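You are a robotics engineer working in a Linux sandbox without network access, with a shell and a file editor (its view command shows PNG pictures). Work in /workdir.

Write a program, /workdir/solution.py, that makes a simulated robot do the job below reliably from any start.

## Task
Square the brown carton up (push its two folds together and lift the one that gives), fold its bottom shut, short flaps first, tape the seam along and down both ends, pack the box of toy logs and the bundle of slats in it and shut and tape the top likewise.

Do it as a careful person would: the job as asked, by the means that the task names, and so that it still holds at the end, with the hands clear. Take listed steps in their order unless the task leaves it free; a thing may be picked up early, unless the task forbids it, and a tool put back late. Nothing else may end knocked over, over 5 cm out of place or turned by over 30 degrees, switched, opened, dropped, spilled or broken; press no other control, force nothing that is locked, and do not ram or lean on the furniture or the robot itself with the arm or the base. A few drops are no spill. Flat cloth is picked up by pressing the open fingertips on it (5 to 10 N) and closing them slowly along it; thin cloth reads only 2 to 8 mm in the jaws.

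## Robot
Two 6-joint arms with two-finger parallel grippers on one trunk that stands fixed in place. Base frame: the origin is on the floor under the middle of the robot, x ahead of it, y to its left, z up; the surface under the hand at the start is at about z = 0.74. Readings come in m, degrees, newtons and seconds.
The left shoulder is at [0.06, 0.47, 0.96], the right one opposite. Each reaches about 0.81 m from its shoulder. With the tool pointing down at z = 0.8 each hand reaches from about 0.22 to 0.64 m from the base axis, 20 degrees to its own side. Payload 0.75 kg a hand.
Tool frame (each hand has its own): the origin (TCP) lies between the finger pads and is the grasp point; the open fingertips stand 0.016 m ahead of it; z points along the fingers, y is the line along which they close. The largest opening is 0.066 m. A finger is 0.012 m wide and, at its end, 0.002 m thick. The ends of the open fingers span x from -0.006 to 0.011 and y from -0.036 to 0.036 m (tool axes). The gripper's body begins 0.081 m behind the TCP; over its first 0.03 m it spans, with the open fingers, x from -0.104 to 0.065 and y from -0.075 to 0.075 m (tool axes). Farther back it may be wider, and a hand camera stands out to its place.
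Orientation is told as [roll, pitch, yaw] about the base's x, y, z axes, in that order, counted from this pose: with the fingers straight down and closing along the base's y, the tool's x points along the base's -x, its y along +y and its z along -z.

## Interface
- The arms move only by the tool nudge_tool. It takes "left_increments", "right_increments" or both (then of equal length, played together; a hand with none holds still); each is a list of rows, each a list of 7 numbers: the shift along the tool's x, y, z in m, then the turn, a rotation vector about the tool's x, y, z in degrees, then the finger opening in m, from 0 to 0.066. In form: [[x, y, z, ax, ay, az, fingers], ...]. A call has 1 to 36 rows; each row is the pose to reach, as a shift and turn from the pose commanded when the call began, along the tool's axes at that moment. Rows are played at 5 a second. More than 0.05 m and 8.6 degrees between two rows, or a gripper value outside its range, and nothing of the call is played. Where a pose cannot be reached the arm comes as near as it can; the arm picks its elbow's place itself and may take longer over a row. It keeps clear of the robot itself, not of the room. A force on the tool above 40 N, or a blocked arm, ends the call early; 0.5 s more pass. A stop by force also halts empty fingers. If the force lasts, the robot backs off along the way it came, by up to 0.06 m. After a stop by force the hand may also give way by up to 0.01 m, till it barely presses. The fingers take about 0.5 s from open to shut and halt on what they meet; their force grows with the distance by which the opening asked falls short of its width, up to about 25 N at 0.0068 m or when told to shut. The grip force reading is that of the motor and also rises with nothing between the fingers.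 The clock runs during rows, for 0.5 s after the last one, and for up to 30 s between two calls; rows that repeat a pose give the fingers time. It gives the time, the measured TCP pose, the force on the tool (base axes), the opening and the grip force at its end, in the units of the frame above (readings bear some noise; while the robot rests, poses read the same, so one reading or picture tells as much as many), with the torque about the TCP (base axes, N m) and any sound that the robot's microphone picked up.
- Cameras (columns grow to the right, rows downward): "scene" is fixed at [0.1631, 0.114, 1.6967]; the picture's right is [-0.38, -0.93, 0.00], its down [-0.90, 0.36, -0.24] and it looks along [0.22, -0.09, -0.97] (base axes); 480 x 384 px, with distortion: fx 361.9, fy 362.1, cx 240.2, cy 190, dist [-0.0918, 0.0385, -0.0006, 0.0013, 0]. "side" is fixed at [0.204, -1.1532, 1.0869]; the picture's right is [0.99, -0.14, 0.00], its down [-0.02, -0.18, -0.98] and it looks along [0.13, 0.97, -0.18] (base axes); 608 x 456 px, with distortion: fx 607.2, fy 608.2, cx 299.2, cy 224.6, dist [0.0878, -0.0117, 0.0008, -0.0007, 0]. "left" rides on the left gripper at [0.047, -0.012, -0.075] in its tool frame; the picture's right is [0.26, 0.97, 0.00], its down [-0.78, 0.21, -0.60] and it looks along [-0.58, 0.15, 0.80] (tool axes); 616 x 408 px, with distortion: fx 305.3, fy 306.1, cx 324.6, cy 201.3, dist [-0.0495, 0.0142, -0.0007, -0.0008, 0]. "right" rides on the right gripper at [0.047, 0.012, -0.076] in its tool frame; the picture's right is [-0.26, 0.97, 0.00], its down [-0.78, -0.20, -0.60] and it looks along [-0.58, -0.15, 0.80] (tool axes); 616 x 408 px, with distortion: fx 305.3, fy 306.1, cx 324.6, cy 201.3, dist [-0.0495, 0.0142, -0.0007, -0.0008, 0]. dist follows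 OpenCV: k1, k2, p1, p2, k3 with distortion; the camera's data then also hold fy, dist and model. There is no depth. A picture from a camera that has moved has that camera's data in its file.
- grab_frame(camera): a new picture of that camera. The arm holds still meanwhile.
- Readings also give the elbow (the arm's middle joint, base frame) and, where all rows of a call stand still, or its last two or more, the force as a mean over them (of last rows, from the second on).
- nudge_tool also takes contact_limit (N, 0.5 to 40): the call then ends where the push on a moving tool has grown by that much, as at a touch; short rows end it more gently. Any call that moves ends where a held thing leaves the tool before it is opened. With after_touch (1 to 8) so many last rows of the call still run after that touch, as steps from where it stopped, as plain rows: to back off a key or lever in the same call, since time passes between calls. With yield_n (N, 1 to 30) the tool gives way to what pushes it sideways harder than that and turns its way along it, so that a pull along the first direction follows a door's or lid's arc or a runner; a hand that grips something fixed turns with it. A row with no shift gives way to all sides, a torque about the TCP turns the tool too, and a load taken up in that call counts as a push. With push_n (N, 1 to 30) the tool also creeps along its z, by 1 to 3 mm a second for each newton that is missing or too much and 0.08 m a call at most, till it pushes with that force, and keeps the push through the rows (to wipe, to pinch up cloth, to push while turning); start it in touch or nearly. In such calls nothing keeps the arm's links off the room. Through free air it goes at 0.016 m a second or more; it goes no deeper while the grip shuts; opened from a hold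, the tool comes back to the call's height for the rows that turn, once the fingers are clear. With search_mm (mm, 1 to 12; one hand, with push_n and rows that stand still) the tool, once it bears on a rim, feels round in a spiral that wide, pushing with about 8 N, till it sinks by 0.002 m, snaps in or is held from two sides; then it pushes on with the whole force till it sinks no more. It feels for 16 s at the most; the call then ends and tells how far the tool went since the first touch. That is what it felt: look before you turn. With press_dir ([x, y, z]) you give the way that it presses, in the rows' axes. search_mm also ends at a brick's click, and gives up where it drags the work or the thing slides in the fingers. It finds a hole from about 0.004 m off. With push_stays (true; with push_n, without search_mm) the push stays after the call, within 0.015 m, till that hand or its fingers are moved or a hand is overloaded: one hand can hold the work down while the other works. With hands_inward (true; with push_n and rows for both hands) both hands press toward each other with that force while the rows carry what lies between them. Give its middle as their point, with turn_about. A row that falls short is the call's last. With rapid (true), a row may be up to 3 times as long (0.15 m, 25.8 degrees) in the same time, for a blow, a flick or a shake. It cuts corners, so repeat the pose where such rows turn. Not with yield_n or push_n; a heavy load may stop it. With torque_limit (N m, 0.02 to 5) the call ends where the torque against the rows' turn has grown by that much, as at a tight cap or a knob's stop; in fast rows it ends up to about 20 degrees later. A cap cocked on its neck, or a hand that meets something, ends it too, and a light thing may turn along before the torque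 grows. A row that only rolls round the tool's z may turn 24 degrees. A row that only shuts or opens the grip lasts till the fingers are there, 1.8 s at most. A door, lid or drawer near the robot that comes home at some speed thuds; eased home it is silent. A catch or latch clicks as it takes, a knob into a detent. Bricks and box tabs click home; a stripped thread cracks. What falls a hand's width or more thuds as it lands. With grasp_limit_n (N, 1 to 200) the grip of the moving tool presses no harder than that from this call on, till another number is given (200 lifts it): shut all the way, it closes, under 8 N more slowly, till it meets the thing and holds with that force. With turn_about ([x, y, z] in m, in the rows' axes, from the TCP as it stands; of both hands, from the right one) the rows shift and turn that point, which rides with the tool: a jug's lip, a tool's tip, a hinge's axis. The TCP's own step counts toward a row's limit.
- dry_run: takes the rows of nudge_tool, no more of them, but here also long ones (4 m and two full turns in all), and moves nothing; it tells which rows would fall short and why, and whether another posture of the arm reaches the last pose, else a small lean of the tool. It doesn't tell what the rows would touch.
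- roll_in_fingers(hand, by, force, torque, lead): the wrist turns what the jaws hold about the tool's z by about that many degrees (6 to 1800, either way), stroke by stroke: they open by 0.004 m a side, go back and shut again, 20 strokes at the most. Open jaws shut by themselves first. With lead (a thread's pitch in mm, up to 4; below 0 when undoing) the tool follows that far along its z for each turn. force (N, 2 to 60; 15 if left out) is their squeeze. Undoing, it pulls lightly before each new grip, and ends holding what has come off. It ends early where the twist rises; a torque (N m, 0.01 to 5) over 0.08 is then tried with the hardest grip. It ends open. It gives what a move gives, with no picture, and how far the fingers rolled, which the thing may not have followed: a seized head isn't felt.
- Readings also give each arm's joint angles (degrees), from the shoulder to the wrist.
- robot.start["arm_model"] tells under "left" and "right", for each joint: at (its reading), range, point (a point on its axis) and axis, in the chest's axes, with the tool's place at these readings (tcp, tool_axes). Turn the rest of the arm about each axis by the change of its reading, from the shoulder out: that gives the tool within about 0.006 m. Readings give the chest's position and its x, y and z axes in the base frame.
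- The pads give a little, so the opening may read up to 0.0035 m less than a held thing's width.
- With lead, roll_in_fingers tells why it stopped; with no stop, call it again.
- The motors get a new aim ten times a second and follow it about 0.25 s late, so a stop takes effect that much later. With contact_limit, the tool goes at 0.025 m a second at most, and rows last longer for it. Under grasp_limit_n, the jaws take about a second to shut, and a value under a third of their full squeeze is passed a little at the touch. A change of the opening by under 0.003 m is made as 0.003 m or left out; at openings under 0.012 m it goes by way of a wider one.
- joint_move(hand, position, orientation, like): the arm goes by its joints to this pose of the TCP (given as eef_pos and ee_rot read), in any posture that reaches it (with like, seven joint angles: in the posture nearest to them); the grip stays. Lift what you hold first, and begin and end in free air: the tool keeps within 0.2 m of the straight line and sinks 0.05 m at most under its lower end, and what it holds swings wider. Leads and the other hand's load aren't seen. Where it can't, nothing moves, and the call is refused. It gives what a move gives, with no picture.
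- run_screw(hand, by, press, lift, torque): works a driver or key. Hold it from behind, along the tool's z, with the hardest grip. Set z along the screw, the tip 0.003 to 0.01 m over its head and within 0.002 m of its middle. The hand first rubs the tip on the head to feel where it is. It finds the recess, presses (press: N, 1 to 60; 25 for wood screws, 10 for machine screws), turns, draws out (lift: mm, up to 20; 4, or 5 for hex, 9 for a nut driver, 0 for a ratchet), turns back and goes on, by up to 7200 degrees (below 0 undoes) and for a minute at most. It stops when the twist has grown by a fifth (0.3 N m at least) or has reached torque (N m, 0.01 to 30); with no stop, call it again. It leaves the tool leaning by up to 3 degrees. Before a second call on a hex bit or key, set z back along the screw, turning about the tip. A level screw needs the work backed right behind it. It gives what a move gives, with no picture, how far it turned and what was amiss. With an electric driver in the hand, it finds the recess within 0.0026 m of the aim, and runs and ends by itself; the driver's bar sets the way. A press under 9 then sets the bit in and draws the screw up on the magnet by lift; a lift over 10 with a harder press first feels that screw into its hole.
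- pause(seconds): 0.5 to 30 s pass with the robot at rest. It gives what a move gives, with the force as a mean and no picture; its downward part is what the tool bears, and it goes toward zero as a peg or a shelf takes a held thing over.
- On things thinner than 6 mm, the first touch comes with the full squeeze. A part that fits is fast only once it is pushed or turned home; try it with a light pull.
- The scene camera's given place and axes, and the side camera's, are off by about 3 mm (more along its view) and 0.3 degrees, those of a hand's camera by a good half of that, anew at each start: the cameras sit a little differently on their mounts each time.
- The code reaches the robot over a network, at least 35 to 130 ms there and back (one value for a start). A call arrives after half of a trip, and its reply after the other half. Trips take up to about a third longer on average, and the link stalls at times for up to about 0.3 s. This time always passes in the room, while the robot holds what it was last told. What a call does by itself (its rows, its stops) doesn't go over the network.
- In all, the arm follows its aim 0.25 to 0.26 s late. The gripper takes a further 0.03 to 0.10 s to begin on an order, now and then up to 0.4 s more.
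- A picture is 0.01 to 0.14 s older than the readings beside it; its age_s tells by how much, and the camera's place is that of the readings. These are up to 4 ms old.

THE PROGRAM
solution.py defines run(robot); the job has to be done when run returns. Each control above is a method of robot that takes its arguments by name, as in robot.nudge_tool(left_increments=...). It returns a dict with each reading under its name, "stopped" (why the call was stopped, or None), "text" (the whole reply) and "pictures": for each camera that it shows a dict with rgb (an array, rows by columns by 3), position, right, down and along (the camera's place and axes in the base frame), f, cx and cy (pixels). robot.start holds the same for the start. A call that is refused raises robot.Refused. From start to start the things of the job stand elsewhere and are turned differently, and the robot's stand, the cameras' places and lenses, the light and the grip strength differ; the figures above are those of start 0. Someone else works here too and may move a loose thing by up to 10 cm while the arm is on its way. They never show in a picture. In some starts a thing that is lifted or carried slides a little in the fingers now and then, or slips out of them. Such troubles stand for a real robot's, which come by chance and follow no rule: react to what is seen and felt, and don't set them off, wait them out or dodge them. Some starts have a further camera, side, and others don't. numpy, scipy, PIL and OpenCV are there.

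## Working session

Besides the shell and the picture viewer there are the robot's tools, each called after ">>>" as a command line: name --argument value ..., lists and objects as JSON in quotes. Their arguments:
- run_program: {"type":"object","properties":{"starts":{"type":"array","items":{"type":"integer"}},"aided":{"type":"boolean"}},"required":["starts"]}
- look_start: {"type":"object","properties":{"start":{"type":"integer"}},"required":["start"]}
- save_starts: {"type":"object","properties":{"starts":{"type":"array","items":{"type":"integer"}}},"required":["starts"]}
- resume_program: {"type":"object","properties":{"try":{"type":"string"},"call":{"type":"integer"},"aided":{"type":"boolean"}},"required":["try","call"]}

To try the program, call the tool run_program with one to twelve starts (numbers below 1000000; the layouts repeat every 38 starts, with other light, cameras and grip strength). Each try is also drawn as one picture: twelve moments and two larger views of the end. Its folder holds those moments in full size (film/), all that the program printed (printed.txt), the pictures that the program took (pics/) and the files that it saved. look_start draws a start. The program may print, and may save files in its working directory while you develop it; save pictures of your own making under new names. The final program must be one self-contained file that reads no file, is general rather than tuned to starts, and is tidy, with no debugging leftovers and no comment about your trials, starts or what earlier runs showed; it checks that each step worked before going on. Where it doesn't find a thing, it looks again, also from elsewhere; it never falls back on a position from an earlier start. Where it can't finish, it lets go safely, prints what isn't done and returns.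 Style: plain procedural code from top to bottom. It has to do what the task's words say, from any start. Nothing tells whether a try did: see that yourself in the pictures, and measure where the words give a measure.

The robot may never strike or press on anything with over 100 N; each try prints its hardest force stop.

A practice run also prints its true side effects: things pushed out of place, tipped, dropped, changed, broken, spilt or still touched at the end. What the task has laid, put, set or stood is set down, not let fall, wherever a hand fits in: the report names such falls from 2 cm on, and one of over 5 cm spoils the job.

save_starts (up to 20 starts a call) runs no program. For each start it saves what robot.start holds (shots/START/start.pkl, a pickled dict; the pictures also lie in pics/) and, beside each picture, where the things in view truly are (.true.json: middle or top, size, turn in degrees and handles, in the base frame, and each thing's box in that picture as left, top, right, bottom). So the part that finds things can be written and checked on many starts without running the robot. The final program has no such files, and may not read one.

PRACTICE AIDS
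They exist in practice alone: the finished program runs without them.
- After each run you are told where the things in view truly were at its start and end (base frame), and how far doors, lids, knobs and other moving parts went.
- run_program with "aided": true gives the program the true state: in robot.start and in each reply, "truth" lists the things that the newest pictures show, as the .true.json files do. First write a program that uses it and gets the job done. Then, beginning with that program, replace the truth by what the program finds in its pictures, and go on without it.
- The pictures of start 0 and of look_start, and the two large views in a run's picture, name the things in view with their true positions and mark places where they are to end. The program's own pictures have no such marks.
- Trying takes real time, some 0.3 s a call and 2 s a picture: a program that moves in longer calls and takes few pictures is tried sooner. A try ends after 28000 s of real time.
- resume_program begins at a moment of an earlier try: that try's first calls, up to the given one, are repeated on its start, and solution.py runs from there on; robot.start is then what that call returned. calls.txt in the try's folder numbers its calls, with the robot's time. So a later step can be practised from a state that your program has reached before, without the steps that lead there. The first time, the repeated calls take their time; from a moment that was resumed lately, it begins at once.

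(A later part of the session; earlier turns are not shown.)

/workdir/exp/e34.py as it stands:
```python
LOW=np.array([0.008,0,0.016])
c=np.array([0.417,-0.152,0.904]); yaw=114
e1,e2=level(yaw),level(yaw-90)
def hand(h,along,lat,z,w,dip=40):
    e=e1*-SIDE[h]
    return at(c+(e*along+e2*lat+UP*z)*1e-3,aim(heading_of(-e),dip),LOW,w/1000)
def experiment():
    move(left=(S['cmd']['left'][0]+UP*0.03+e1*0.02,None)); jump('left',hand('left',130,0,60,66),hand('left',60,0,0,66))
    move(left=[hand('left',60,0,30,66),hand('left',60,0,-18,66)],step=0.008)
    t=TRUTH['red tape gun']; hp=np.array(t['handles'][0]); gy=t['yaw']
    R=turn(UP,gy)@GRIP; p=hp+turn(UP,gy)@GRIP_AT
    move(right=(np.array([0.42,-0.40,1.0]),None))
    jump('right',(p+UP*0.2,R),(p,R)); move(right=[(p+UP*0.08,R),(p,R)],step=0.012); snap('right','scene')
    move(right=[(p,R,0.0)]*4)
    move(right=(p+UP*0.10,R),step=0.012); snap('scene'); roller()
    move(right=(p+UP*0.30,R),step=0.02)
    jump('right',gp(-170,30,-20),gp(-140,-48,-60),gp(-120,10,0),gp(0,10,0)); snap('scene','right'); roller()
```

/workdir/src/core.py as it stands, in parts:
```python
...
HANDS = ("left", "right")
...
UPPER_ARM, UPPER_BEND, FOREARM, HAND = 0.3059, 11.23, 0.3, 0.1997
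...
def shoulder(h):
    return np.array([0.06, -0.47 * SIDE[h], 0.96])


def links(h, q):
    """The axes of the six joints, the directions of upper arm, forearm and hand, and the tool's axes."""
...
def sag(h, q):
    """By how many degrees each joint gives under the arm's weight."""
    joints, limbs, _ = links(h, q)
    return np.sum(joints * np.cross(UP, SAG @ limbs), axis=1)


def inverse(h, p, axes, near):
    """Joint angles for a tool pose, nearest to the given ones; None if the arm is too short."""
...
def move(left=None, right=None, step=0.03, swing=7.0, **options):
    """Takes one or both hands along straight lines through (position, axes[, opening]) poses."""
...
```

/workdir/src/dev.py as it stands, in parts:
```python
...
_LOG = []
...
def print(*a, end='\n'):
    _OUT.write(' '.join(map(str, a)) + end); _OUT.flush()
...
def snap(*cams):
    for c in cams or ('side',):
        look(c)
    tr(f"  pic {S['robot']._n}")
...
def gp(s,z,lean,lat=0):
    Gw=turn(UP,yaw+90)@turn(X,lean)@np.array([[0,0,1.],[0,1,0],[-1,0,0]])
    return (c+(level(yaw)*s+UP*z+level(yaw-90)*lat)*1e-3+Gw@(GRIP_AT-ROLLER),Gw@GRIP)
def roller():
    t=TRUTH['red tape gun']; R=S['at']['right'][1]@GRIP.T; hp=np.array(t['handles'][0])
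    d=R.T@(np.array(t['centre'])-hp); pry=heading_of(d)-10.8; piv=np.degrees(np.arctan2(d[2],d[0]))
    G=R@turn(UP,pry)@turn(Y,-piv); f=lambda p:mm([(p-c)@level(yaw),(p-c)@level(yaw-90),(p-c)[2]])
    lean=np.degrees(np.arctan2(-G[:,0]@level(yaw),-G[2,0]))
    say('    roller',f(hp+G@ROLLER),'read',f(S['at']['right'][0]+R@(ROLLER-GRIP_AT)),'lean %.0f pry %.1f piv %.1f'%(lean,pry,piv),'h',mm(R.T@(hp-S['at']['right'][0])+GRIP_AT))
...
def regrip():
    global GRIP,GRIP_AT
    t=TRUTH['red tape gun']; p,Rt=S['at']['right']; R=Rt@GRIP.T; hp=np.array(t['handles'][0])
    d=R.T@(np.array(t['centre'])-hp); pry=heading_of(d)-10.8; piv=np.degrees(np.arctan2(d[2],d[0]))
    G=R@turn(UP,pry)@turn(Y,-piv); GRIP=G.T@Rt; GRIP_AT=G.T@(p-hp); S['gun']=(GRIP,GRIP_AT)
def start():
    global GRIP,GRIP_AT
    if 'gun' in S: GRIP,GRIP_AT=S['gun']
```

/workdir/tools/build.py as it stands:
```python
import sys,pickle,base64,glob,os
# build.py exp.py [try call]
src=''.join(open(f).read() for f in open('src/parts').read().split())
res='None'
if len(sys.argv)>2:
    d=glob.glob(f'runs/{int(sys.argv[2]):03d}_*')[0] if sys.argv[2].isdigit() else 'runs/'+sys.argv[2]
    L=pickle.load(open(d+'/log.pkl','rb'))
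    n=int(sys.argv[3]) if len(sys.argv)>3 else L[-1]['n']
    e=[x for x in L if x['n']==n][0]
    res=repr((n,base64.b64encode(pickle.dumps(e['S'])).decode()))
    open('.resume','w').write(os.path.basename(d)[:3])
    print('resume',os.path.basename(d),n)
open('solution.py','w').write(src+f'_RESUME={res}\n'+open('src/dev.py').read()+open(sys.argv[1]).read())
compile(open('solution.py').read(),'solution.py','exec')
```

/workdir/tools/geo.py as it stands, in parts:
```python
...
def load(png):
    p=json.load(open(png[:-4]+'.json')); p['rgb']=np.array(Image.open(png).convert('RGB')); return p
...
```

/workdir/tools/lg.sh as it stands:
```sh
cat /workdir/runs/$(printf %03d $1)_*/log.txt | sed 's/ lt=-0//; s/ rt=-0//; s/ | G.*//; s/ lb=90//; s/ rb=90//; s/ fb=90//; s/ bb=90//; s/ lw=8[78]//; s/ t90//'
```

```bash
cd /workdir; python3 - <<'E'
import json,glob,pickle,numpy as np
for s in range(38):
    T={}
    for f in glob.glob(f'shots/{s}/pics/*.true.json'):
        j=json.load(open(f)); j=j if isinstance(j,list) else j.get('things',j.get('truth',j))
        for t in j: T[t['name']]=t
    g=lambda n:(' %4d %4d %4d'%(T[n]['centre'][0]*1000,T[n]['centre'][1]*1000,T[n]['yaw']) if n in T else '    -    -    -')
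    st=pickle.load(open(f'shots/{s}/start.pkl','rb'))
    print('%2d'%s,'C',g('brown carton'),'|L',g('carton leaflet'),'|G',g('red tape gun'),'|logs',g('box of toy logs'),'|sl',g('bundle of slats'),'side' if 'side' in st['pictures'] else '')
    if s==0: print(T['carton leaflet'])
E
cat tools/tab.py | head -40
```

```text
 0 C   377  -25  -85 |L   663  -61  -84 |G     -    -    - |logs   342  185   74 |sl   563  203  174 side
{'name': 'carton leaflet', 'centre': [0.663, -0.061, 0.873], 'size': [0.42, 0.193, 0.265], 'yaw': -84.0, 'tilt': 0, 'foot_top_z': [0.74, 1.005], 'box': [-3, 107, 233, 423]}
 1 C   351  -58  -84 |L   702 -135  -85 |G     -    -    - |logs   373  138  -25 |sl   550  123   -3 side
 2 C   437  -10  -90 |L   741  -80  -90 |G   456 -364    0 |logs   446  238    2 |sl   542  180    0 side
 3 C   437  -60  -90 |L     -    -    - |G     -    -    - |logs   330  129  106 |sl   581  163 -160 side
 4 C   465  -77 -105 |L   741 -130  -90 |G   462 -408   -1 |logs   419  133 -147 |sl   667  146  178 side
 5 C   414  -74  -90 |L     -    -    - |G   442 -448   11 |logs   320  132  108 |sl   465  156  -12 side
 6 C   366  -28  -83 |L   616  -67  -92 |G   464 -397   -1 |logs   338  179 -152 |sl   580  220 -156 side
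 7 C   453 -109 -101 |L     -    -    - |G   506 -455    3 |logs   344  132  112 |sl   537  120  -79 side
 8 C   390  -14  -91 |L   741 -130  -90 |G   456 -414    0 |logs   619  177    2 |sl   558   -3  -79 side
 9 C   470  -34  -83 |L   715  -38  -84 |G   435 -359   -8 |logs   404  237    0 |sl   434  170    3 side
10 C   487  -60  -90 |L     -    -    - |G     -    -    - |logs   408  164 -151 |sl   603  158    6 side
11 C     -    -    - |L     -    -    - |G     -    -    - |logs   345  126  167 |sl   512  115  -60 side
12 C   437  -60  -90 |L     -    -    - |G   456 -414    0 |logs   308  143  113 |sl   601  161 -162 side
13 C   422  -73  -79 |L     -    -    - |G   521 -423   -2 |logs   394  123  -18 |sl   588  141 -156 side
14 C     -    -    - |L     -    -    - |G   456 -414    0 |logs   338  101  156 |sl   568  156  167 side
15 C   370    5  -63 |L   685  -37  -85 |G     -    -    - |logs   375  195  173 |sl   575  217  176 side
16 C   379  -50  -91 |L   668 -151  -91 |G   460 -455    2 |logs   380  140   64 |sl   563  175   -4 side
17 C   366  -71  -60 |L     -    -    - |G   463 -435   10 |logs   345  134  147 |sl   504  153  151 side
18 C   428  -45 -117 |L     -    -    - |G     -    -    - |logs   351  155  -19 |sl   510  150 -150 side
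19 C   445  -86  -76 |L   748 -158  -90 |G   445 -442   -2 |logs   338  125   75 |sl   486  120  -25 side
20 C   474  -14 -107 |L     -    -    - |G     -    -    - |logs   428  179   10 |sl   567  250    0 side
21 C   409  -95 -112 |L     -    -    - |G   457 -418   -5 |logs   324  134  106 |sl   511  116  173 side
22 C   394 -119  -85 |L     -    -    - |G   471 -444    6 |logs   373  108   23 |sl   569  150   -1 side
23 C   459   27  -85 |L   730    4  -91 |G   466 -391    4 |logs   336  201   15 |sl   505  199 -165 side
24 C   437  -60  -90 |L     -    -    - |G   456 -414    0 |logs   316  128    1 |sl   542  130    0 side
25 C     -    -    - |L   745 -126  -91 |G   433 -442   -3 |logs   330  110   14 |sl   510  156   17 side
26 C   437  -60  -90 |L     -    -    - |G     -    -    - |logs   389  152 -119 |sl   561  147  -42 side
27 C   371  -78  -92 |L     -    -    - |G   438 -444   13 |logs   414  138  -17 |sl   581  147 -163 side
28 C   379  -77  -91 |L     -    -    - |G   523 -456    3 |logs   391  114    5 |sl   544  119 -123 side
29 C     -    -    - |L   736  -11  -86 |G   449 -348   -2 |logs   479  252  -80 |sl   576  104  -83 side
30 C   470   -3 -104 |L     -    -    - |G   432 -353    2 |logs   340  246  -84 |sl   508  219  123 side
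31 C   437  -60  -90 |L     -    -    - |G   456 -415    0 |logs   367  130    0 |sl   522  156    6 side
32 C     -    -    - |L     -    -    - |G     -    -    - |logs   397  136  109 |sl   575  123  -20 side
33 C   422  -94 -111 |L     -    -    - |G   443 -438   -6 |logs   444  103  157 |sl   643  160   32 side
34 C   448  -68  -91 |L     -    -    - |G     -    -    - |logs   335  148    7 |sl   499  132   35 side
35 C   416  -83  -85 |L     -    -    - |G   455 -425    1 |logs   415  152  -59 |sl   637  129   51 side
36 C   437   40  -90 |L     -    -    - |G     -    -    - |logs   388  241  -43 |sl   554  267  -27 side
37 C     -    -    - |L     -    -    - |G     -    -    - |logs   383  118  106 |sl   518  118   33 side
import json,pickle,glob,numpy as np
for s in range(38):
    T={}
    for f in glob.glob(f'shots/{s}/pics/*.true.json'):
        for t in json.load(open(f))['things']: T[t['name']]=t
    d=pickle.load(open(f'shots/{s}/start.pkl','rb'))
    def g(n):
        t=T.get(n)
        return 'none' if t is None else f"{t['centre']} y{t.get('yaw')}"
    print(s,'C',g('brown carton'),'L',g('box of toy logs'),'S',g('bundle of slats'),'leaf',g('carton leaflet'),'G',g('red tape gun'), [n for n in T if 'carton' not in n and n not in('box of toy logs','bundle of slats','red tape gun')])
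    if s in(2,4): print(T['red tape gun'])
print()
for s in range(38):
    d=pickle.load(open(f'shots/{s}/start.pkl','rb'))
    P=d['pictures']
    p=P['scene']
    sd=P.get('side')
    print(s,d['left_eef_pos'],d['right_eef_pos'],d['chest position'],'sc',p['position'],p['f'],p['rgb'].shape[:2],'side',None if sd is None else (sd['position'],sd['f']), 'L',P['left']['f'],P['left']['rgb'].shape[:2], d['arm_model']['left']['point'][1])
```

```bash
cd /workdir; cat > tools/stiff.py <<'E'
import pickle,glob,numpy as np
exec(open('src/core.py').read())
np.set_printoptions(precision=3,suppress=True,linewidth=160)
def jac(h,q):
    J,l,R=links(h,q); sh=shoulder(h); el=sh+UPPER_ARM*l[0]; w=el+FOREARM*l[1]; p=w+HAND*l[2]
    pts=np.array([sh,sh,el,w,w,w]); return np.cross(J,p-pts),J
D=[]
for f in sorted(glob.glob('runs/*/log.pkl')):
    if int(f[5:8])<12: continue
    for e in pickle.load(open(f,'rb')):
        if e['name']!='nudge_tool' or 'S' not in e or e['reply']['stopped']: continue
        s=e['S']
        for h in HANDS:
            if h+'_increments' not in e['kw']: continue
            q=s['joints'][h]; qc=inverse(h,*s['sent'][h],q)
            if qc is None or abs(q[4])<25: continue
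            Jv,Jw=jac(h,q); tau=Jv@s['force'][h]+Jw@s['moment'][h]
            D.append(np.r_[q-qc-sag(h,q),tau])
D=np.array(D); print(len(D))
for i in range(6):
    x,y=D[:,i],D[:,6+i]; ok=np.ones(len(x),bool)
    for _ in range(4):
        k,b=np.polyfit(x[ok],y[ok],1); r=y-k*x-b; ok=np.abs(r)<3*r[ok].std()
    print(i,'Nm/deg %.3f off %.3f rms %.3f  spread %.2f'%(k,b,r[ok].std(),y.std()))
E
python3 tools/stiff.py
```

```text
281
0 Nm/deg 2.641 off -0.074 rms 1.030  spread 2.55
1 Nm/deg 1.731 off 0.066 rms 2.273  spread 3.34
2 Nm/deg 4.430 off 0.069 rms 1.268  spread 3.22
3 Nm/deg 1.158 off -0.017 rms 0.573  spread 1.01
4 Nm/deg 0.589 off 0.382 rms 1.873  spread 1.89
5 Nm/deg 0.215 off -0.010 rms 0.088  spread 0.20
```

```bash
cd /workdir; cat > tools/top.py <<'E'
import pickle,numpy as np,cv2,sys
def topview(p,z=0.74,x0=0.1,x1=0.9,y0=-0.7,y1=0.45,res=0.004):
    xs=np.arange(x1,x0,-res); ys=np.arange(y1,y0,-res)
    P=np.stack([*np.meshgrid(xs,ys,indexing='ij'),np.full((len(xs),len(ys)),z)],-1).reshape(-1,3)
    R=np.array([p['right'],p['down'],p['along']]); K=np.array([[p['f'],0,p['cx']],[0,p.get('fy',p['f']),p['cy']],[0,0,1]])
    uv=cv2.projectPoints((P-p['position'])@R.T,np.zeros(3),np.zeros(3),K,np.array(p.get('dist',[0]*5),float))[0].reshape(len(xs),len(ys),2).astype(np.float32)
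    return cv2.remap(np.ascontiguousarray(p['rgb'][...,::-1]),uv[...,0],uv[...,1],cv2.INTER_LINEAR)
if __name__=='__main__':
    ims=[]
    for s in range(38):
        st=pickle.load(open(f'shots/{s}/start.pkl','rb')); p=st['pictures']['scene']
        if s==0: print(p.keys())
        a=topview(p)
        for x in (0.2,0.3,0.5,0.6): 
            r=int((0.9-x)/0.004); a[r,::4]=(0,255,255)
        cv2.putText(a,str(s),(2,14),0,0.5,(0,255,0),1); ims.append(a)
    while len(ims)%7: ims.append(ims[0]*0)
    cv2.imwrite('v/a.png',np.vstack([np.hstack(ims[i:i+7]) for i in range(0,len(ims),7)]))
E
python3 tools/top.py
```

```text
dict_keys(['position', 'right', 'down', 'along', 'f', 'cx', 'cy', 'fy', 'dist', 'model', 'age_s', 'rgb'])
```

View /workdir/v/a.png

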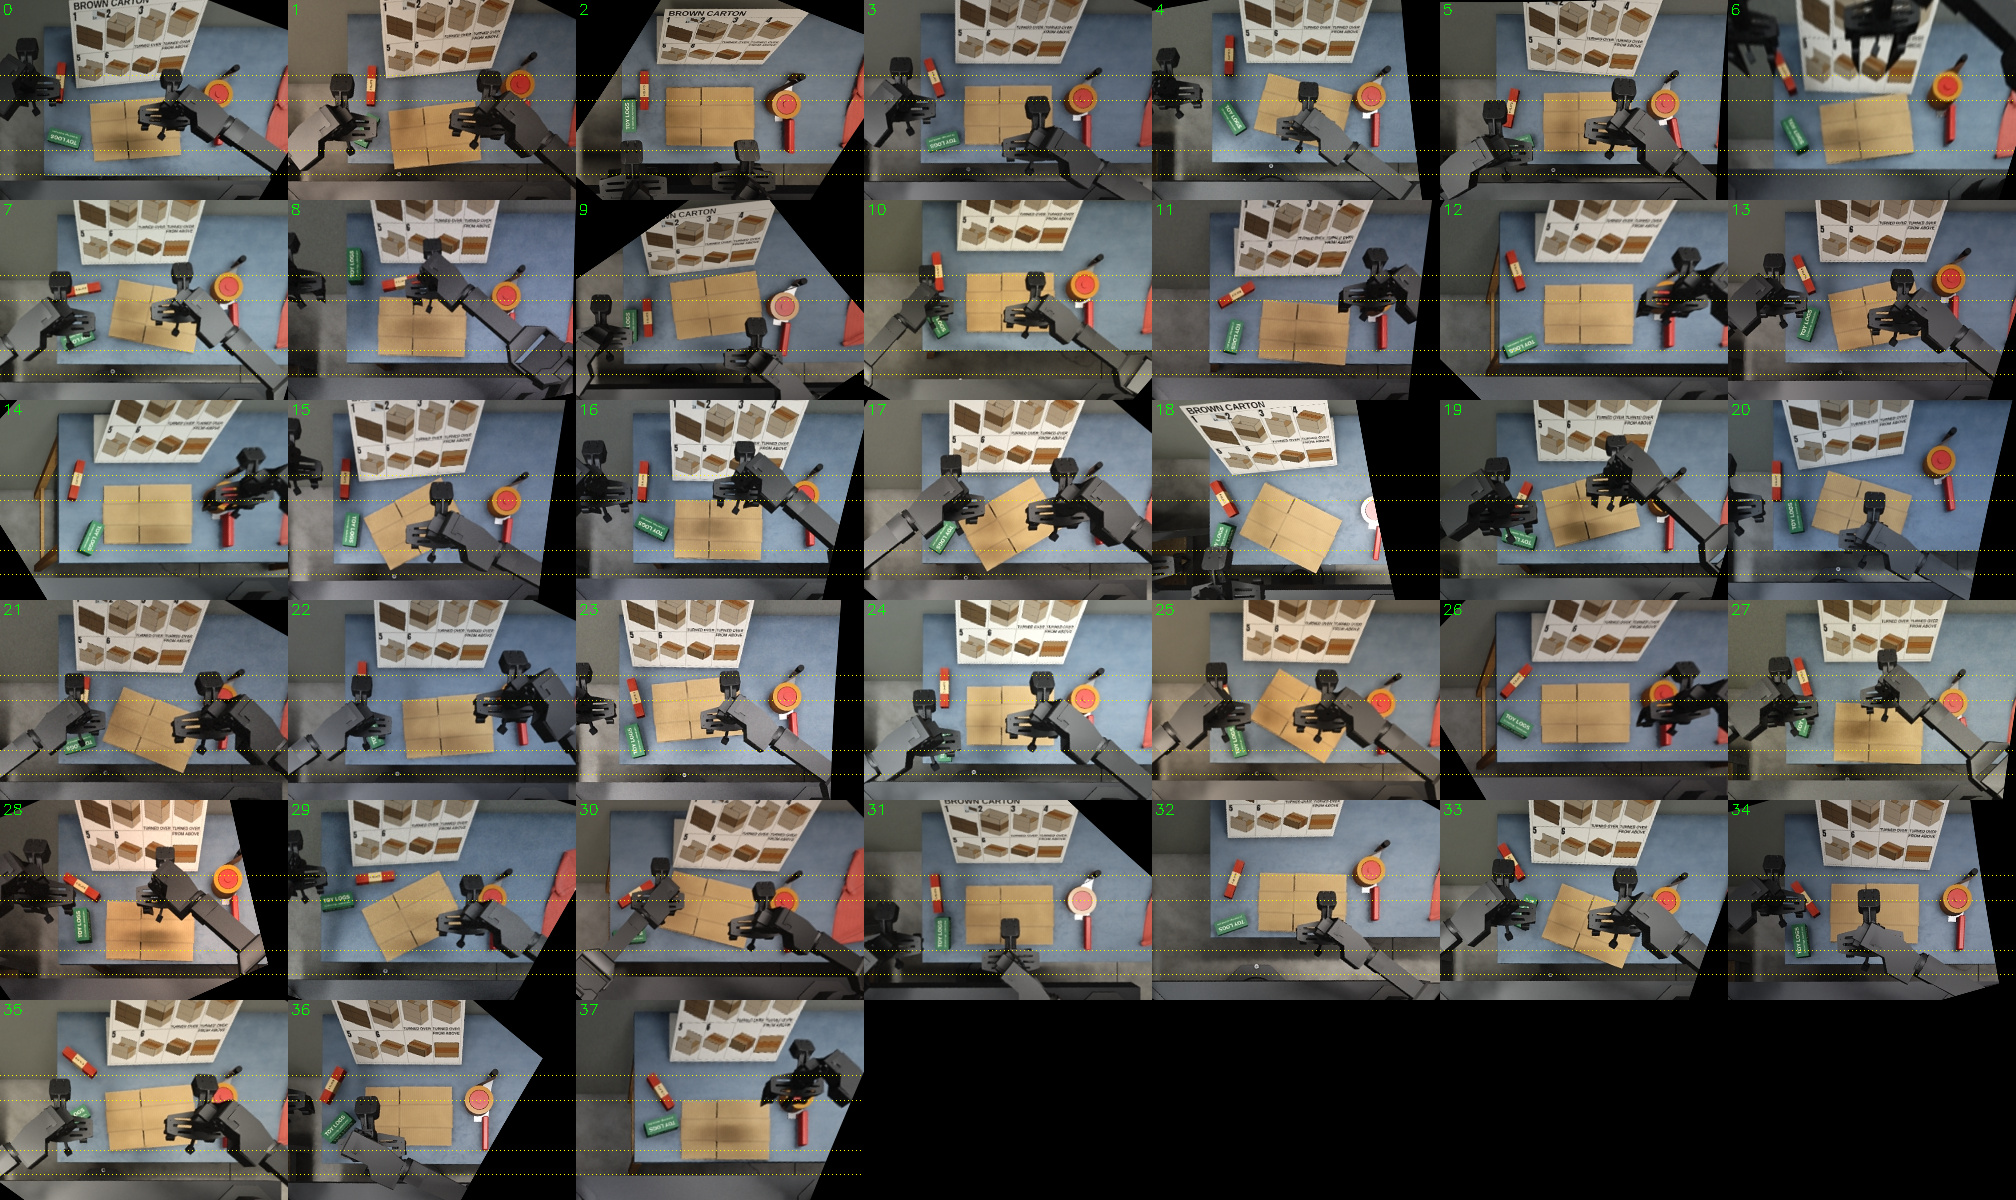

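```bash
cd /workdir; python3 - <<'E'
s=open('exp/e34.py').read()
s=s[:s.index("def experiment")]+'''def experiment():
    regrip()
    for L in (-22,-32,-42):
        move(right=[gp(-150,-30,L),gp(-140,-58,L)],step=0.015,swing=4)
        move(right=[gp(-112,-58,L),gp(-112,-8,L)],step=0.005); snap('scene'); roller()
        if 'rip' in _LOG[-2]['reply']['text']: break
'''
open('exp/e36.py','w').write(s)
E
python3 tools/build.py exp/e36.py 39 199 && python3 tools/fake.py
```

```text
resume 039_start2 199
fake time 18 ok
right [-15.  -0.  98.  44.  48. -53.] [  1.  21. 104.  68.  64. -30.]
```

>>> resume_program --try "039_start2" --call 199 --aided true

```text
start 2: the program ran to its end; ended at 290 s after 3 calls; force stops 0; side effects: order carton back bottom is still touched; order carton front bottom is still touched; tape gun is still touched; picture: runs/041_start2/film.png
truly, at the start (base frame, m): brown carton middle [0.437, -0.01, 0.742], turned -90.0 degrees; box of toy logs middle [0.446, 0.238, 0.761], turned 2.0 degrees; brown carton inside top [0.397, -0.01, 0.813], turned -90.0 degrees; bundle of slats middle [0.542, 0.18, 0.755], turned 0.0 degrees; brown carton front bottom flap middle [0.356, -0.01, 0.742], turned to 0.0 degrees (shut 90.0, open 0.0); brown carton left bottom flap middle [0.36, 0.025, 0.748], turned to 0.0 degrees (shut 90.0, open 0.0); brown carton back bottom flap middle [0.356, -0.15, 0.751], turned to 0.0 degrees (shut 90.0, open 0.0); brown carton left wall middle [0.437, 0.025, 0.748], turned to 2.0 degrees (shut 90.0, open 0.0); brown carton back wall middle [0.437, -0.15, 0.751], turned to 178.0 degrees (shut 90.0, open 0.0); brown carton left top flap middle [0.514, 0.025, 0.748], turned to 0.0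 degrees (shut 90.0, open 0.0); brown carton front top flap middle [0.518, -0.01, 0.742], turned to 0.0 degrees (shut 90.0, open 0.0); brown carton back top flap middle [0.518, -0.15, 0.751], turned to 0.0 degrees (shut 90.0, open 0.0); red tape gun middle [0.456, -0.364, 0.769], turned 0.0 degrees; carton leaflet middle [0.741, -0.08, 0.873], turned -90.0 degrees
truly, at the end (base frame, m): brown carton middle [0.35, -0.179, 0.856], turned -66.0 degrees; box of toy logs middle [0.446, 0.238, 0.761], turned 2.0 degrees; brown carton inside top [0.416, -0.15, 0.896], turned -66.0 degrees; bundle of slats middle [0.542, 0.18, 0.755], turned 0.0 degrees; brown carton left bottom flap middle [0.387, -0.088, 0.898], turned to 89.9 degrees (shut 90.0, open 0.0); brown carton front bottom flap middle [0.383, -0.165, 0.902], turned to 90.2 degrees (shut 90.0, open 0.0); brown carton left wall middle [0.374, -0.055, 0.856], turned to 87.8 degrees (shut 90.0, open 0.0); brown carton back bottom flap middle [0.451, -0.14, 0.902], turned to 90.2 degrees (shut 90.0, open 0.0); red tape gun middle [0.503, -0.352, 0.996], turned 118.0 degrees; brown carton back wall middle [0.484, -0.126, 0.856], turned to 92.2 degrees (shut 90.0, open 0.0); brown carton right bottom flap middle [0.447, -0.217, 0.898], turned to 89.9 degrees (shut 90.0, open 0.0); brown carton left top flap middle [0.374, -0.055, 0.779], turned to -0.0 degrees (shut 90.0, open 0.0); brown carton front top flap middle [0.351, -0.179, 0.775], turned to 0.9 degrees (shut 90.0, open 0.0); brown carton back top flap middle [0.484, -0.125, 0.775], turned to -1.2 degrees (shut 90.0, open 0.0); carton leaflet middle [0.741, -0.08, 0.873], turned -90.0 degrees
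truly, parts that move: brown carton front bottom flap turns from 90 (shut) to 0 (open) degrees: 0 at the start, 0 to 90.2 on the way, 90.2 at the end; brown carton left bottom flap turns from 90 (shut) to 0 (open) degrees: 0 at the start, 0 to 89.9 on the way, 89.9 at the end; brown carton back bottom flap turns from 90 (shut) to 0 (open) degrees: 0 at the start, 0 to 90.2 on the way, 90.2 at the end; brown carton left wall turns from 90 (shut) to 0 (open) degrees: 2 at the start, 2 to 87.8 on the way, 87.8 at the end; brown carton back wall turns from 90 (shut) to 0 (open) degrees: 178 at the start, 92.2 to 178 on the way, 92.2 at the end; brown carton left top flap turns from 90 (shut) to 0 (open) degrees: 0 at the start, 0 to 0 on the way, -0 at the end; brown carton front top flap turns from 90 (shut) to 0 (open) degrees: 0 at the start, 0 to 0.9 on the way, 0.9 at the end; brown carton back top flap turns from 90 (shut) to 0 (open) degrees: 0 at the start, -1.2 to 0 on the way, -1.2 at the end
```

```bash
cd /workdir; tools/lg.sh 41
```

```text
#200 t286 | r [525 -377 1007] e[-1 0 -5] a0.6 F[1 -1 1] w21.8
#201 t290 | r [515 -355 1053] e[0 -3 -9] a1.3 F[2 -1 -11] w21.8
  pic 202 ft=1 bt=-1 | C[ 350 -179  856] y-66
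    roller [-120   -7  -19] read [-117   -5  -19] lean -21 pry 0.4 piv 0.6 h [-1  0  0]
```

```bash
cd /workdir; ls; ls exp tools src; cat src/core.py
```

```text
exp
pics
runs
shots
solution.py
src
start0
tools
v
exp:
e1.py
e10.py
e11.py
e12.py
e13.py
e14.py
e15.py
e16.py
e17.py
e18.py
e19.py
e2.py
e20.py
e21.py
e22.py
e23.py
e24.py
e25.py
e26.py
e27.py
e28.py
e29.py
e3.py
e30.py
e31.py
e32.py
e33.py
e34.py
e35.py
e36.py
e4.py
e5.py
e6.py
e7.py
e8.py
e9.py

src:
core.py
dev.py
parts

tools:
build.py
cal.pkl
fake.py
fk.py
geo.py
kin.py
leaf.py
leaf2.py
leaf3.py
leafref.png
lg.sh
mont.py
o1.py
reach1.py
reach2.py
servo.py
servo2.py
servo3.py
servo4.py
show.py
stiff.py
tab.py
top.py
import numpy as np
import cv2
from scipy.spatial.transform import Rotation as Rot

HANDS = ("left", "right")
SIDE = {"left": -1, "right": 1}
X, Y, UP = np.eye(3)
TOOL_DOWN = np.diag([-1.0, 1.0, -1.0])
TOOL_IN_WRIST = np.array([[0.0, 0.0, 1.0], [0.0, 1.0, 0.0], [-1.0, 0.0, 0.0]])
UPPER_ARM, UPPER_BEND, FOREARM, HAND = 0.3059, 11.23, 0.3, 0.1997
JOINT_LOW = np.array([-175, -104, 13, -173, -103, -173])
JOINT_HIGH = np.array([175, 69, 176, 173, 124, 173])
OPEN = 0.066
SLACK = np.array([0.17, 0.3, 0.48, 0.15, 0.27, 0.2])
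SAG = np.array([[0, 0, 0], [1.055, 0.754, 0.181], [0, 0.401, 0.035], [0, 0, 0.545], [0, 0, 0.29], [0, 0, 0]])
S = {}


class Unfinished(Exception):
    pass


def unit(v):
    return np.asarray(v, float) / np.linalg.norm(v)


def turn(axis, degrees):
    return cv2.Rodrigues(unit(axis) * np.radians(degrees))[0]


def level(heading):
    return np.array([np.cos(np.radians(heading)), np.sin(np.radians(heading)), 0.0])


def heading_of(v):
    return float(np.degrees(np.arctan2(v[1], v[0])))


def wrap(angle, period=360):
    return (angle + period / 2) % period - period / 2


def aim(heading, dip, roll=0.0):
    """Tool axes with the fingers pointing along heading, dip degrees below the horizon."""
    return turn(UP, heading) @ turn(Y, dip - 90) @ TOOL_DOWN @ turn(UP, roll)


def shoulder(h):
    return np.array([0.06, -0.47 * SIDE[h], 0.96])


def links(h, q):
    """The axes of the six joints, the directions of upper arm, forearm and hand, and the tool's axes."""
    s = SIDE[h]
    waist = turn(UP, s * q[0])
    fore = waist @ turn(Y, q[1] + q[2] - 90) @ turn(X, s * q[3])
    hand = fore @ turn(Y, q[4]) @ turn(X, s * q[5])
    joints = np.array([s * UP, waist[:, 1], waist[:, 1], s * fore[:, 0], fore[:, 1], s * hand[:, 0]])
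    return joints, np.array([waist @ turn(Y, q[1] + UPPER_BEND) @ UP, fore[:, 0], hand[:, 0]]), hand @ TOOL_IN_WRIST


def forward(h, q):
    _, limbs, axes = links(h, q)
    return shoulder(h) + np.array([UPPER_ARM, FOREARM, HAND]) @ limbs, axes


def sag(h, q):
    """By how many degrees each joint gives under the arm's weight."""
    joints, limbs, _ = links(h, q)
    return np.sum(joints * np.cross(UP, SAG @ limbs), axis=1)


def inverse(h, p, axes, near):
    """Joint angles for a tool pose, nearest to the given ones; None if the arm is too short."""
    s = SIDE[h]
    w = p - HAND * axes[:, 2] - shoulder(h)
    d = np.linalg.norm(w)
    if d >= UPPER_ARM + FOREARM:
        return None
    lift = np.degrees(np.arcsin(w[2] / d) + np.arccos((UPPER_ARM ** 2 + d * d - FOREARM ** 2) / (2 * UPPER_ARM * d)))
    bend = np.degrees(np.arccos((UPPER_ARM ** 2 + FOREARM ** 2 - d * d) / (2 * UPPER_ARM * FOREARM)))
    arm = [s * heading_of(w), 90 - lift - UPPER_BEND, 180 - bend + UPPER_BEND]
    m = (turn(UP, s * arm[0]) @ turn(Y, arm[1] + arm[2] - 90)).T @ axes @ TOOL_IN_WRIST.T
    a, b, c = np.degrees([np.arctan2(m[1, 0], -m[2, 0]), np.arccos(np.clip(m[0, 0], -1, 1)), np.arctan2(m[0, 1], m[0, 2])])
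    ways = [np.array(arm + [s * a, b, s * c]), np.array(arm + [s * a + 180, -b, s * c + 180])]
    return min((near + wrap(q - near) for q in ways), key=lambda q: np.abs(q - near).sum())


def note(reply):
    """Keeps a reply's readings, with the tool poses corrected by the joints' offsets."""
    for h in HANDS:
        if h + "_eef_pos" in reply:
            axes = Rot.from_euler("xyz", reply[h + "_ee_rot"], degrees=True).as_matrix() @ TOOL_DOWN
            S["read"][h] = (np.array(reply[h + "_eef_pos"]), axes)
            S["joints"][h] = np.delete(reply[h + "_joint angles"], 2)
            S["at"][h] = true_pose(h, S["read"][h], S["joints"][h], S["offset"][h])
            S["force"][h] = np.array(reply[h + "_ft_force"])
            S["moment"][h] = np.array(reply[h + "_moment"])
            S["width"][h] = reply[h + "_gripper_width"]
    return reply


def true_pose(h, read, joints, offset):
    (p0, r0), (p1, r1) = forward(h, joints), forward(h, joints + offset)
    return read[0] + p1 - p0, r1 @ r0.T @ read[1]


def begin(robot):
    S.update(robot=robot, read={}, at={}, joints={}, force={}, moment={}, width={},
             offset={h: np.zeros(6) for h in HANDS}, lead={h: np.zeros(6) for h in HANDS},
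             grip={h: OPEN for h in HANDS})
    note(robot.start)
    S["sent"] = dict(S["read"])
    S["goal"] = dict(S["joints"])
    S["cmd"] = dict(S["at"])


def set_offsets(h, offset):
    S["goal"][h] = S["goal"][h] + offset - S["offset"][h]
    S["offset"][h] = np.array(offset, float)
    S["cmd"][h] = forward(h, S["goal"][h])
    S["at"][h] = true_pose(h, S["read"][h], S["joints"][h], S["offset"][h])


def between(a, b, t):
    swing = Rot.from_matrix(a[1].T @ b[1]).as_rotvec()
    return (a[0] + (b[0] - a[0]) * t, a[1] @ Rot.from_rotvec(swing * t).as_matrix(),
            *(u + (v - u) * t for u, v in zip(a[2:], b[2:])))


def gap(a, b):
    return np.linalg.norm(b[0] - a[0]), np.degrees(Rot.from_matrix(a[1].T @ b[1]).magnitude())


def within(h, q):
    return q is not None and np.all(JOINT_LOW < q - S["offset"][h]) and np.all(q - S["offset"][h] < JOINT_HIGH)


def plan_rows(h, poses):
    """Turns true poses into rows of (joints, lead against the joints' friction, pose to send, opening)."""
    q, lead, rows = S["goal"][h], S["lead"][h], []
    for p, axes, grip in poses:
        new = inverse(h, p, axes, q)
        if not within(h, new):
            raise Unfinished(f"the {h} hand can't reach {np.round(p, 3)} {new}")
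        give = sag(h, new)
        slack = SLACK + np.eye(6)[1] * 0.6 * abs(give[1])
        lead = np.clip(lead + 8 * (new - q), -slack, slack)
        q = new
        rows.append((q, lead, forward(h, q - S["offset"][h] - give + lead), grip))
    return rows


def play(rows, **options):
    """Plays planned rows and keeps track of where the command lies afterwards."""
    for k in range(0, len(next(iter(rows.values()))), 36):
        part = {h: r[k:k + 36] for h, r in rows.items()}
        args = {}
        for h, r in part.items():
            p0, r0 = S["sent"][h]
            args[h + "_increments"] = [
                [*map(float, r0.T @ (p - p0)), *map(float, Rot.from_matrix(r0.T @ axes).as_rotvec(degrees=True)),
                 float(np.clip(grip, 0, OPEN))] for _, _, (p, axes), grip in r]
        reply = note(S["robot"].nudge_tool(**args, **options))
        short = any("out of reach" in key for key in reply)
        for h, r in part.items():
            if reply["stopped"] or short:
                S["goal"][h], S["lead"][h], S["sent"][h] = S["joints"][h] + S["offset"][h], np.zeros(6), S["read"][h]
            else:
                S["goal"][h], S["lead"][h], S["sent"][h], S["grip"][h] = r[-1]
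            S["cmd"][h] = forward(h, S["goal"][h])
        if reply["stopped"] or short:
            break
    return reply


def move(left=None, right=None, step=0.03, swing=7.0, **options):
    """Takes one or both hands along straight lines through (position, axes[, opening]) poses."""
    paths = {h: [p] if isinstance(p, tuple) else list(p) for h, p in zip(HANDS, (left, right)) if p is not None}
    last = {h: (*S["cmd"][h], S["grip"][h]) for h in paths}
    poses = {h: [] for h in paths}
    for k in range(max(map(len, paths.values()))):
        goal = {}
        for h, path in paths.items():
            w = (*path[min(k, len(path) - 1)], None)[:3]
            goal[h] = tuple(old if new is None else np.asarray(new, float) for old, new in zip(last[h], w))
        n = max(int(max(d / step, a / swing) - 1e-6) + 1 for d, a in (gap(last[h], goal[h]) for h in paths))
        for h in paths:
            poses[h] += [between(last[h], goal[h], (i + 1) / n) for i in range(n)]
        last = goal
    return play({h: plan_rows(h, poses[h]) for h in paths}, **options)


def settle(left=None, right=None, tolerance=0.002, tries=3):
    """Corrects the command until the readings show the hands at the given poses."""
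    goals = {h: g for h, g in zip(HANDS, (left, right)) if g is not None}
    for _ in range(tries):
        fix = {}
        for h, g in goals.items():
            d, a = gap(S["at"][h], g)
            if d > tolerance or a > 1.5:
                fix[h] = (S["cmd"][h][0] + 0.9 * (g[0] - S["at"][h][0]), g[1] @ S["at"][h][1].T @ S["cmd"][h][1])
        if not fix:
            break
        move(**fix)


def follow(h, q, poses):
    """The joint angles along a path begun in posture q, or None where it leaves the arm's range."""
    way, last = [q], poses[0]
    for pose in poses[1:]:
        d, a = gap(last, pose)
        n = int(max(d / 0.02, a / 6)) + 1
        for i in range(n):
            way.append(inverse(h, *between(last[:2], pose[:2], (i + 1) / n), way[-1]))
            if not within(h, way[-1]):
                return None
        last = pose
    return np.array(way)


def posture(h, poses):
    """The joint angles at the first pose from which the arm gets through the others best, or None."""
    q = inverse(h, *poses[0][:2], np.zeros(6))
    best = None
    if q is not None:
        for start in (q, wrap(q * [1, 1, 1, 1, -1, 1] + [0, 0, 0, 180, 0, 180])):
            way = follow(h, start, poses) if within(h, start) else None
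            if way is not None:
                room = min((way - JOINT_LOW)[:, 3:].min(), (JOINT_HIGH - way)[:, 3:].min(), 25)
                cost = np.abs(start - S["goal"][h]).max() - 8 * room
                if best is None or cost < best[0]:
                    best = (cost, start)


def jump(h, *poses):
    """Takes a hand by its joints to the first pose, in a posture that suits the ones to follow."""
    p, axes = poses[0][:2]
    q = posture(h, poses)
    if q is None:
        raise Unfinished(f"the {h} hand can't reach {np.round(p, 3)} and go on from there")
    sent = forward(h, q - S["offset"][h] - sag(h, q))
    note(S["robot"].joint_move(hand=h, position=sent[0].tolist(), like=np.insert(q, 2, 0).tolist(),
                               orientation=Rot.from_matrix(sent[1] @ TOOL_DOWN).as_euler("xyz", degrees=True).tolist()))
    S["sent"][h], S["cmd"][h], S["goal"][h], S["lead"][h] = sent, (p, axes), q, np.zeros(6)


def look(camera):
    return S["robot"].grab_frame(camera=camera)["pictures"][camera]
```

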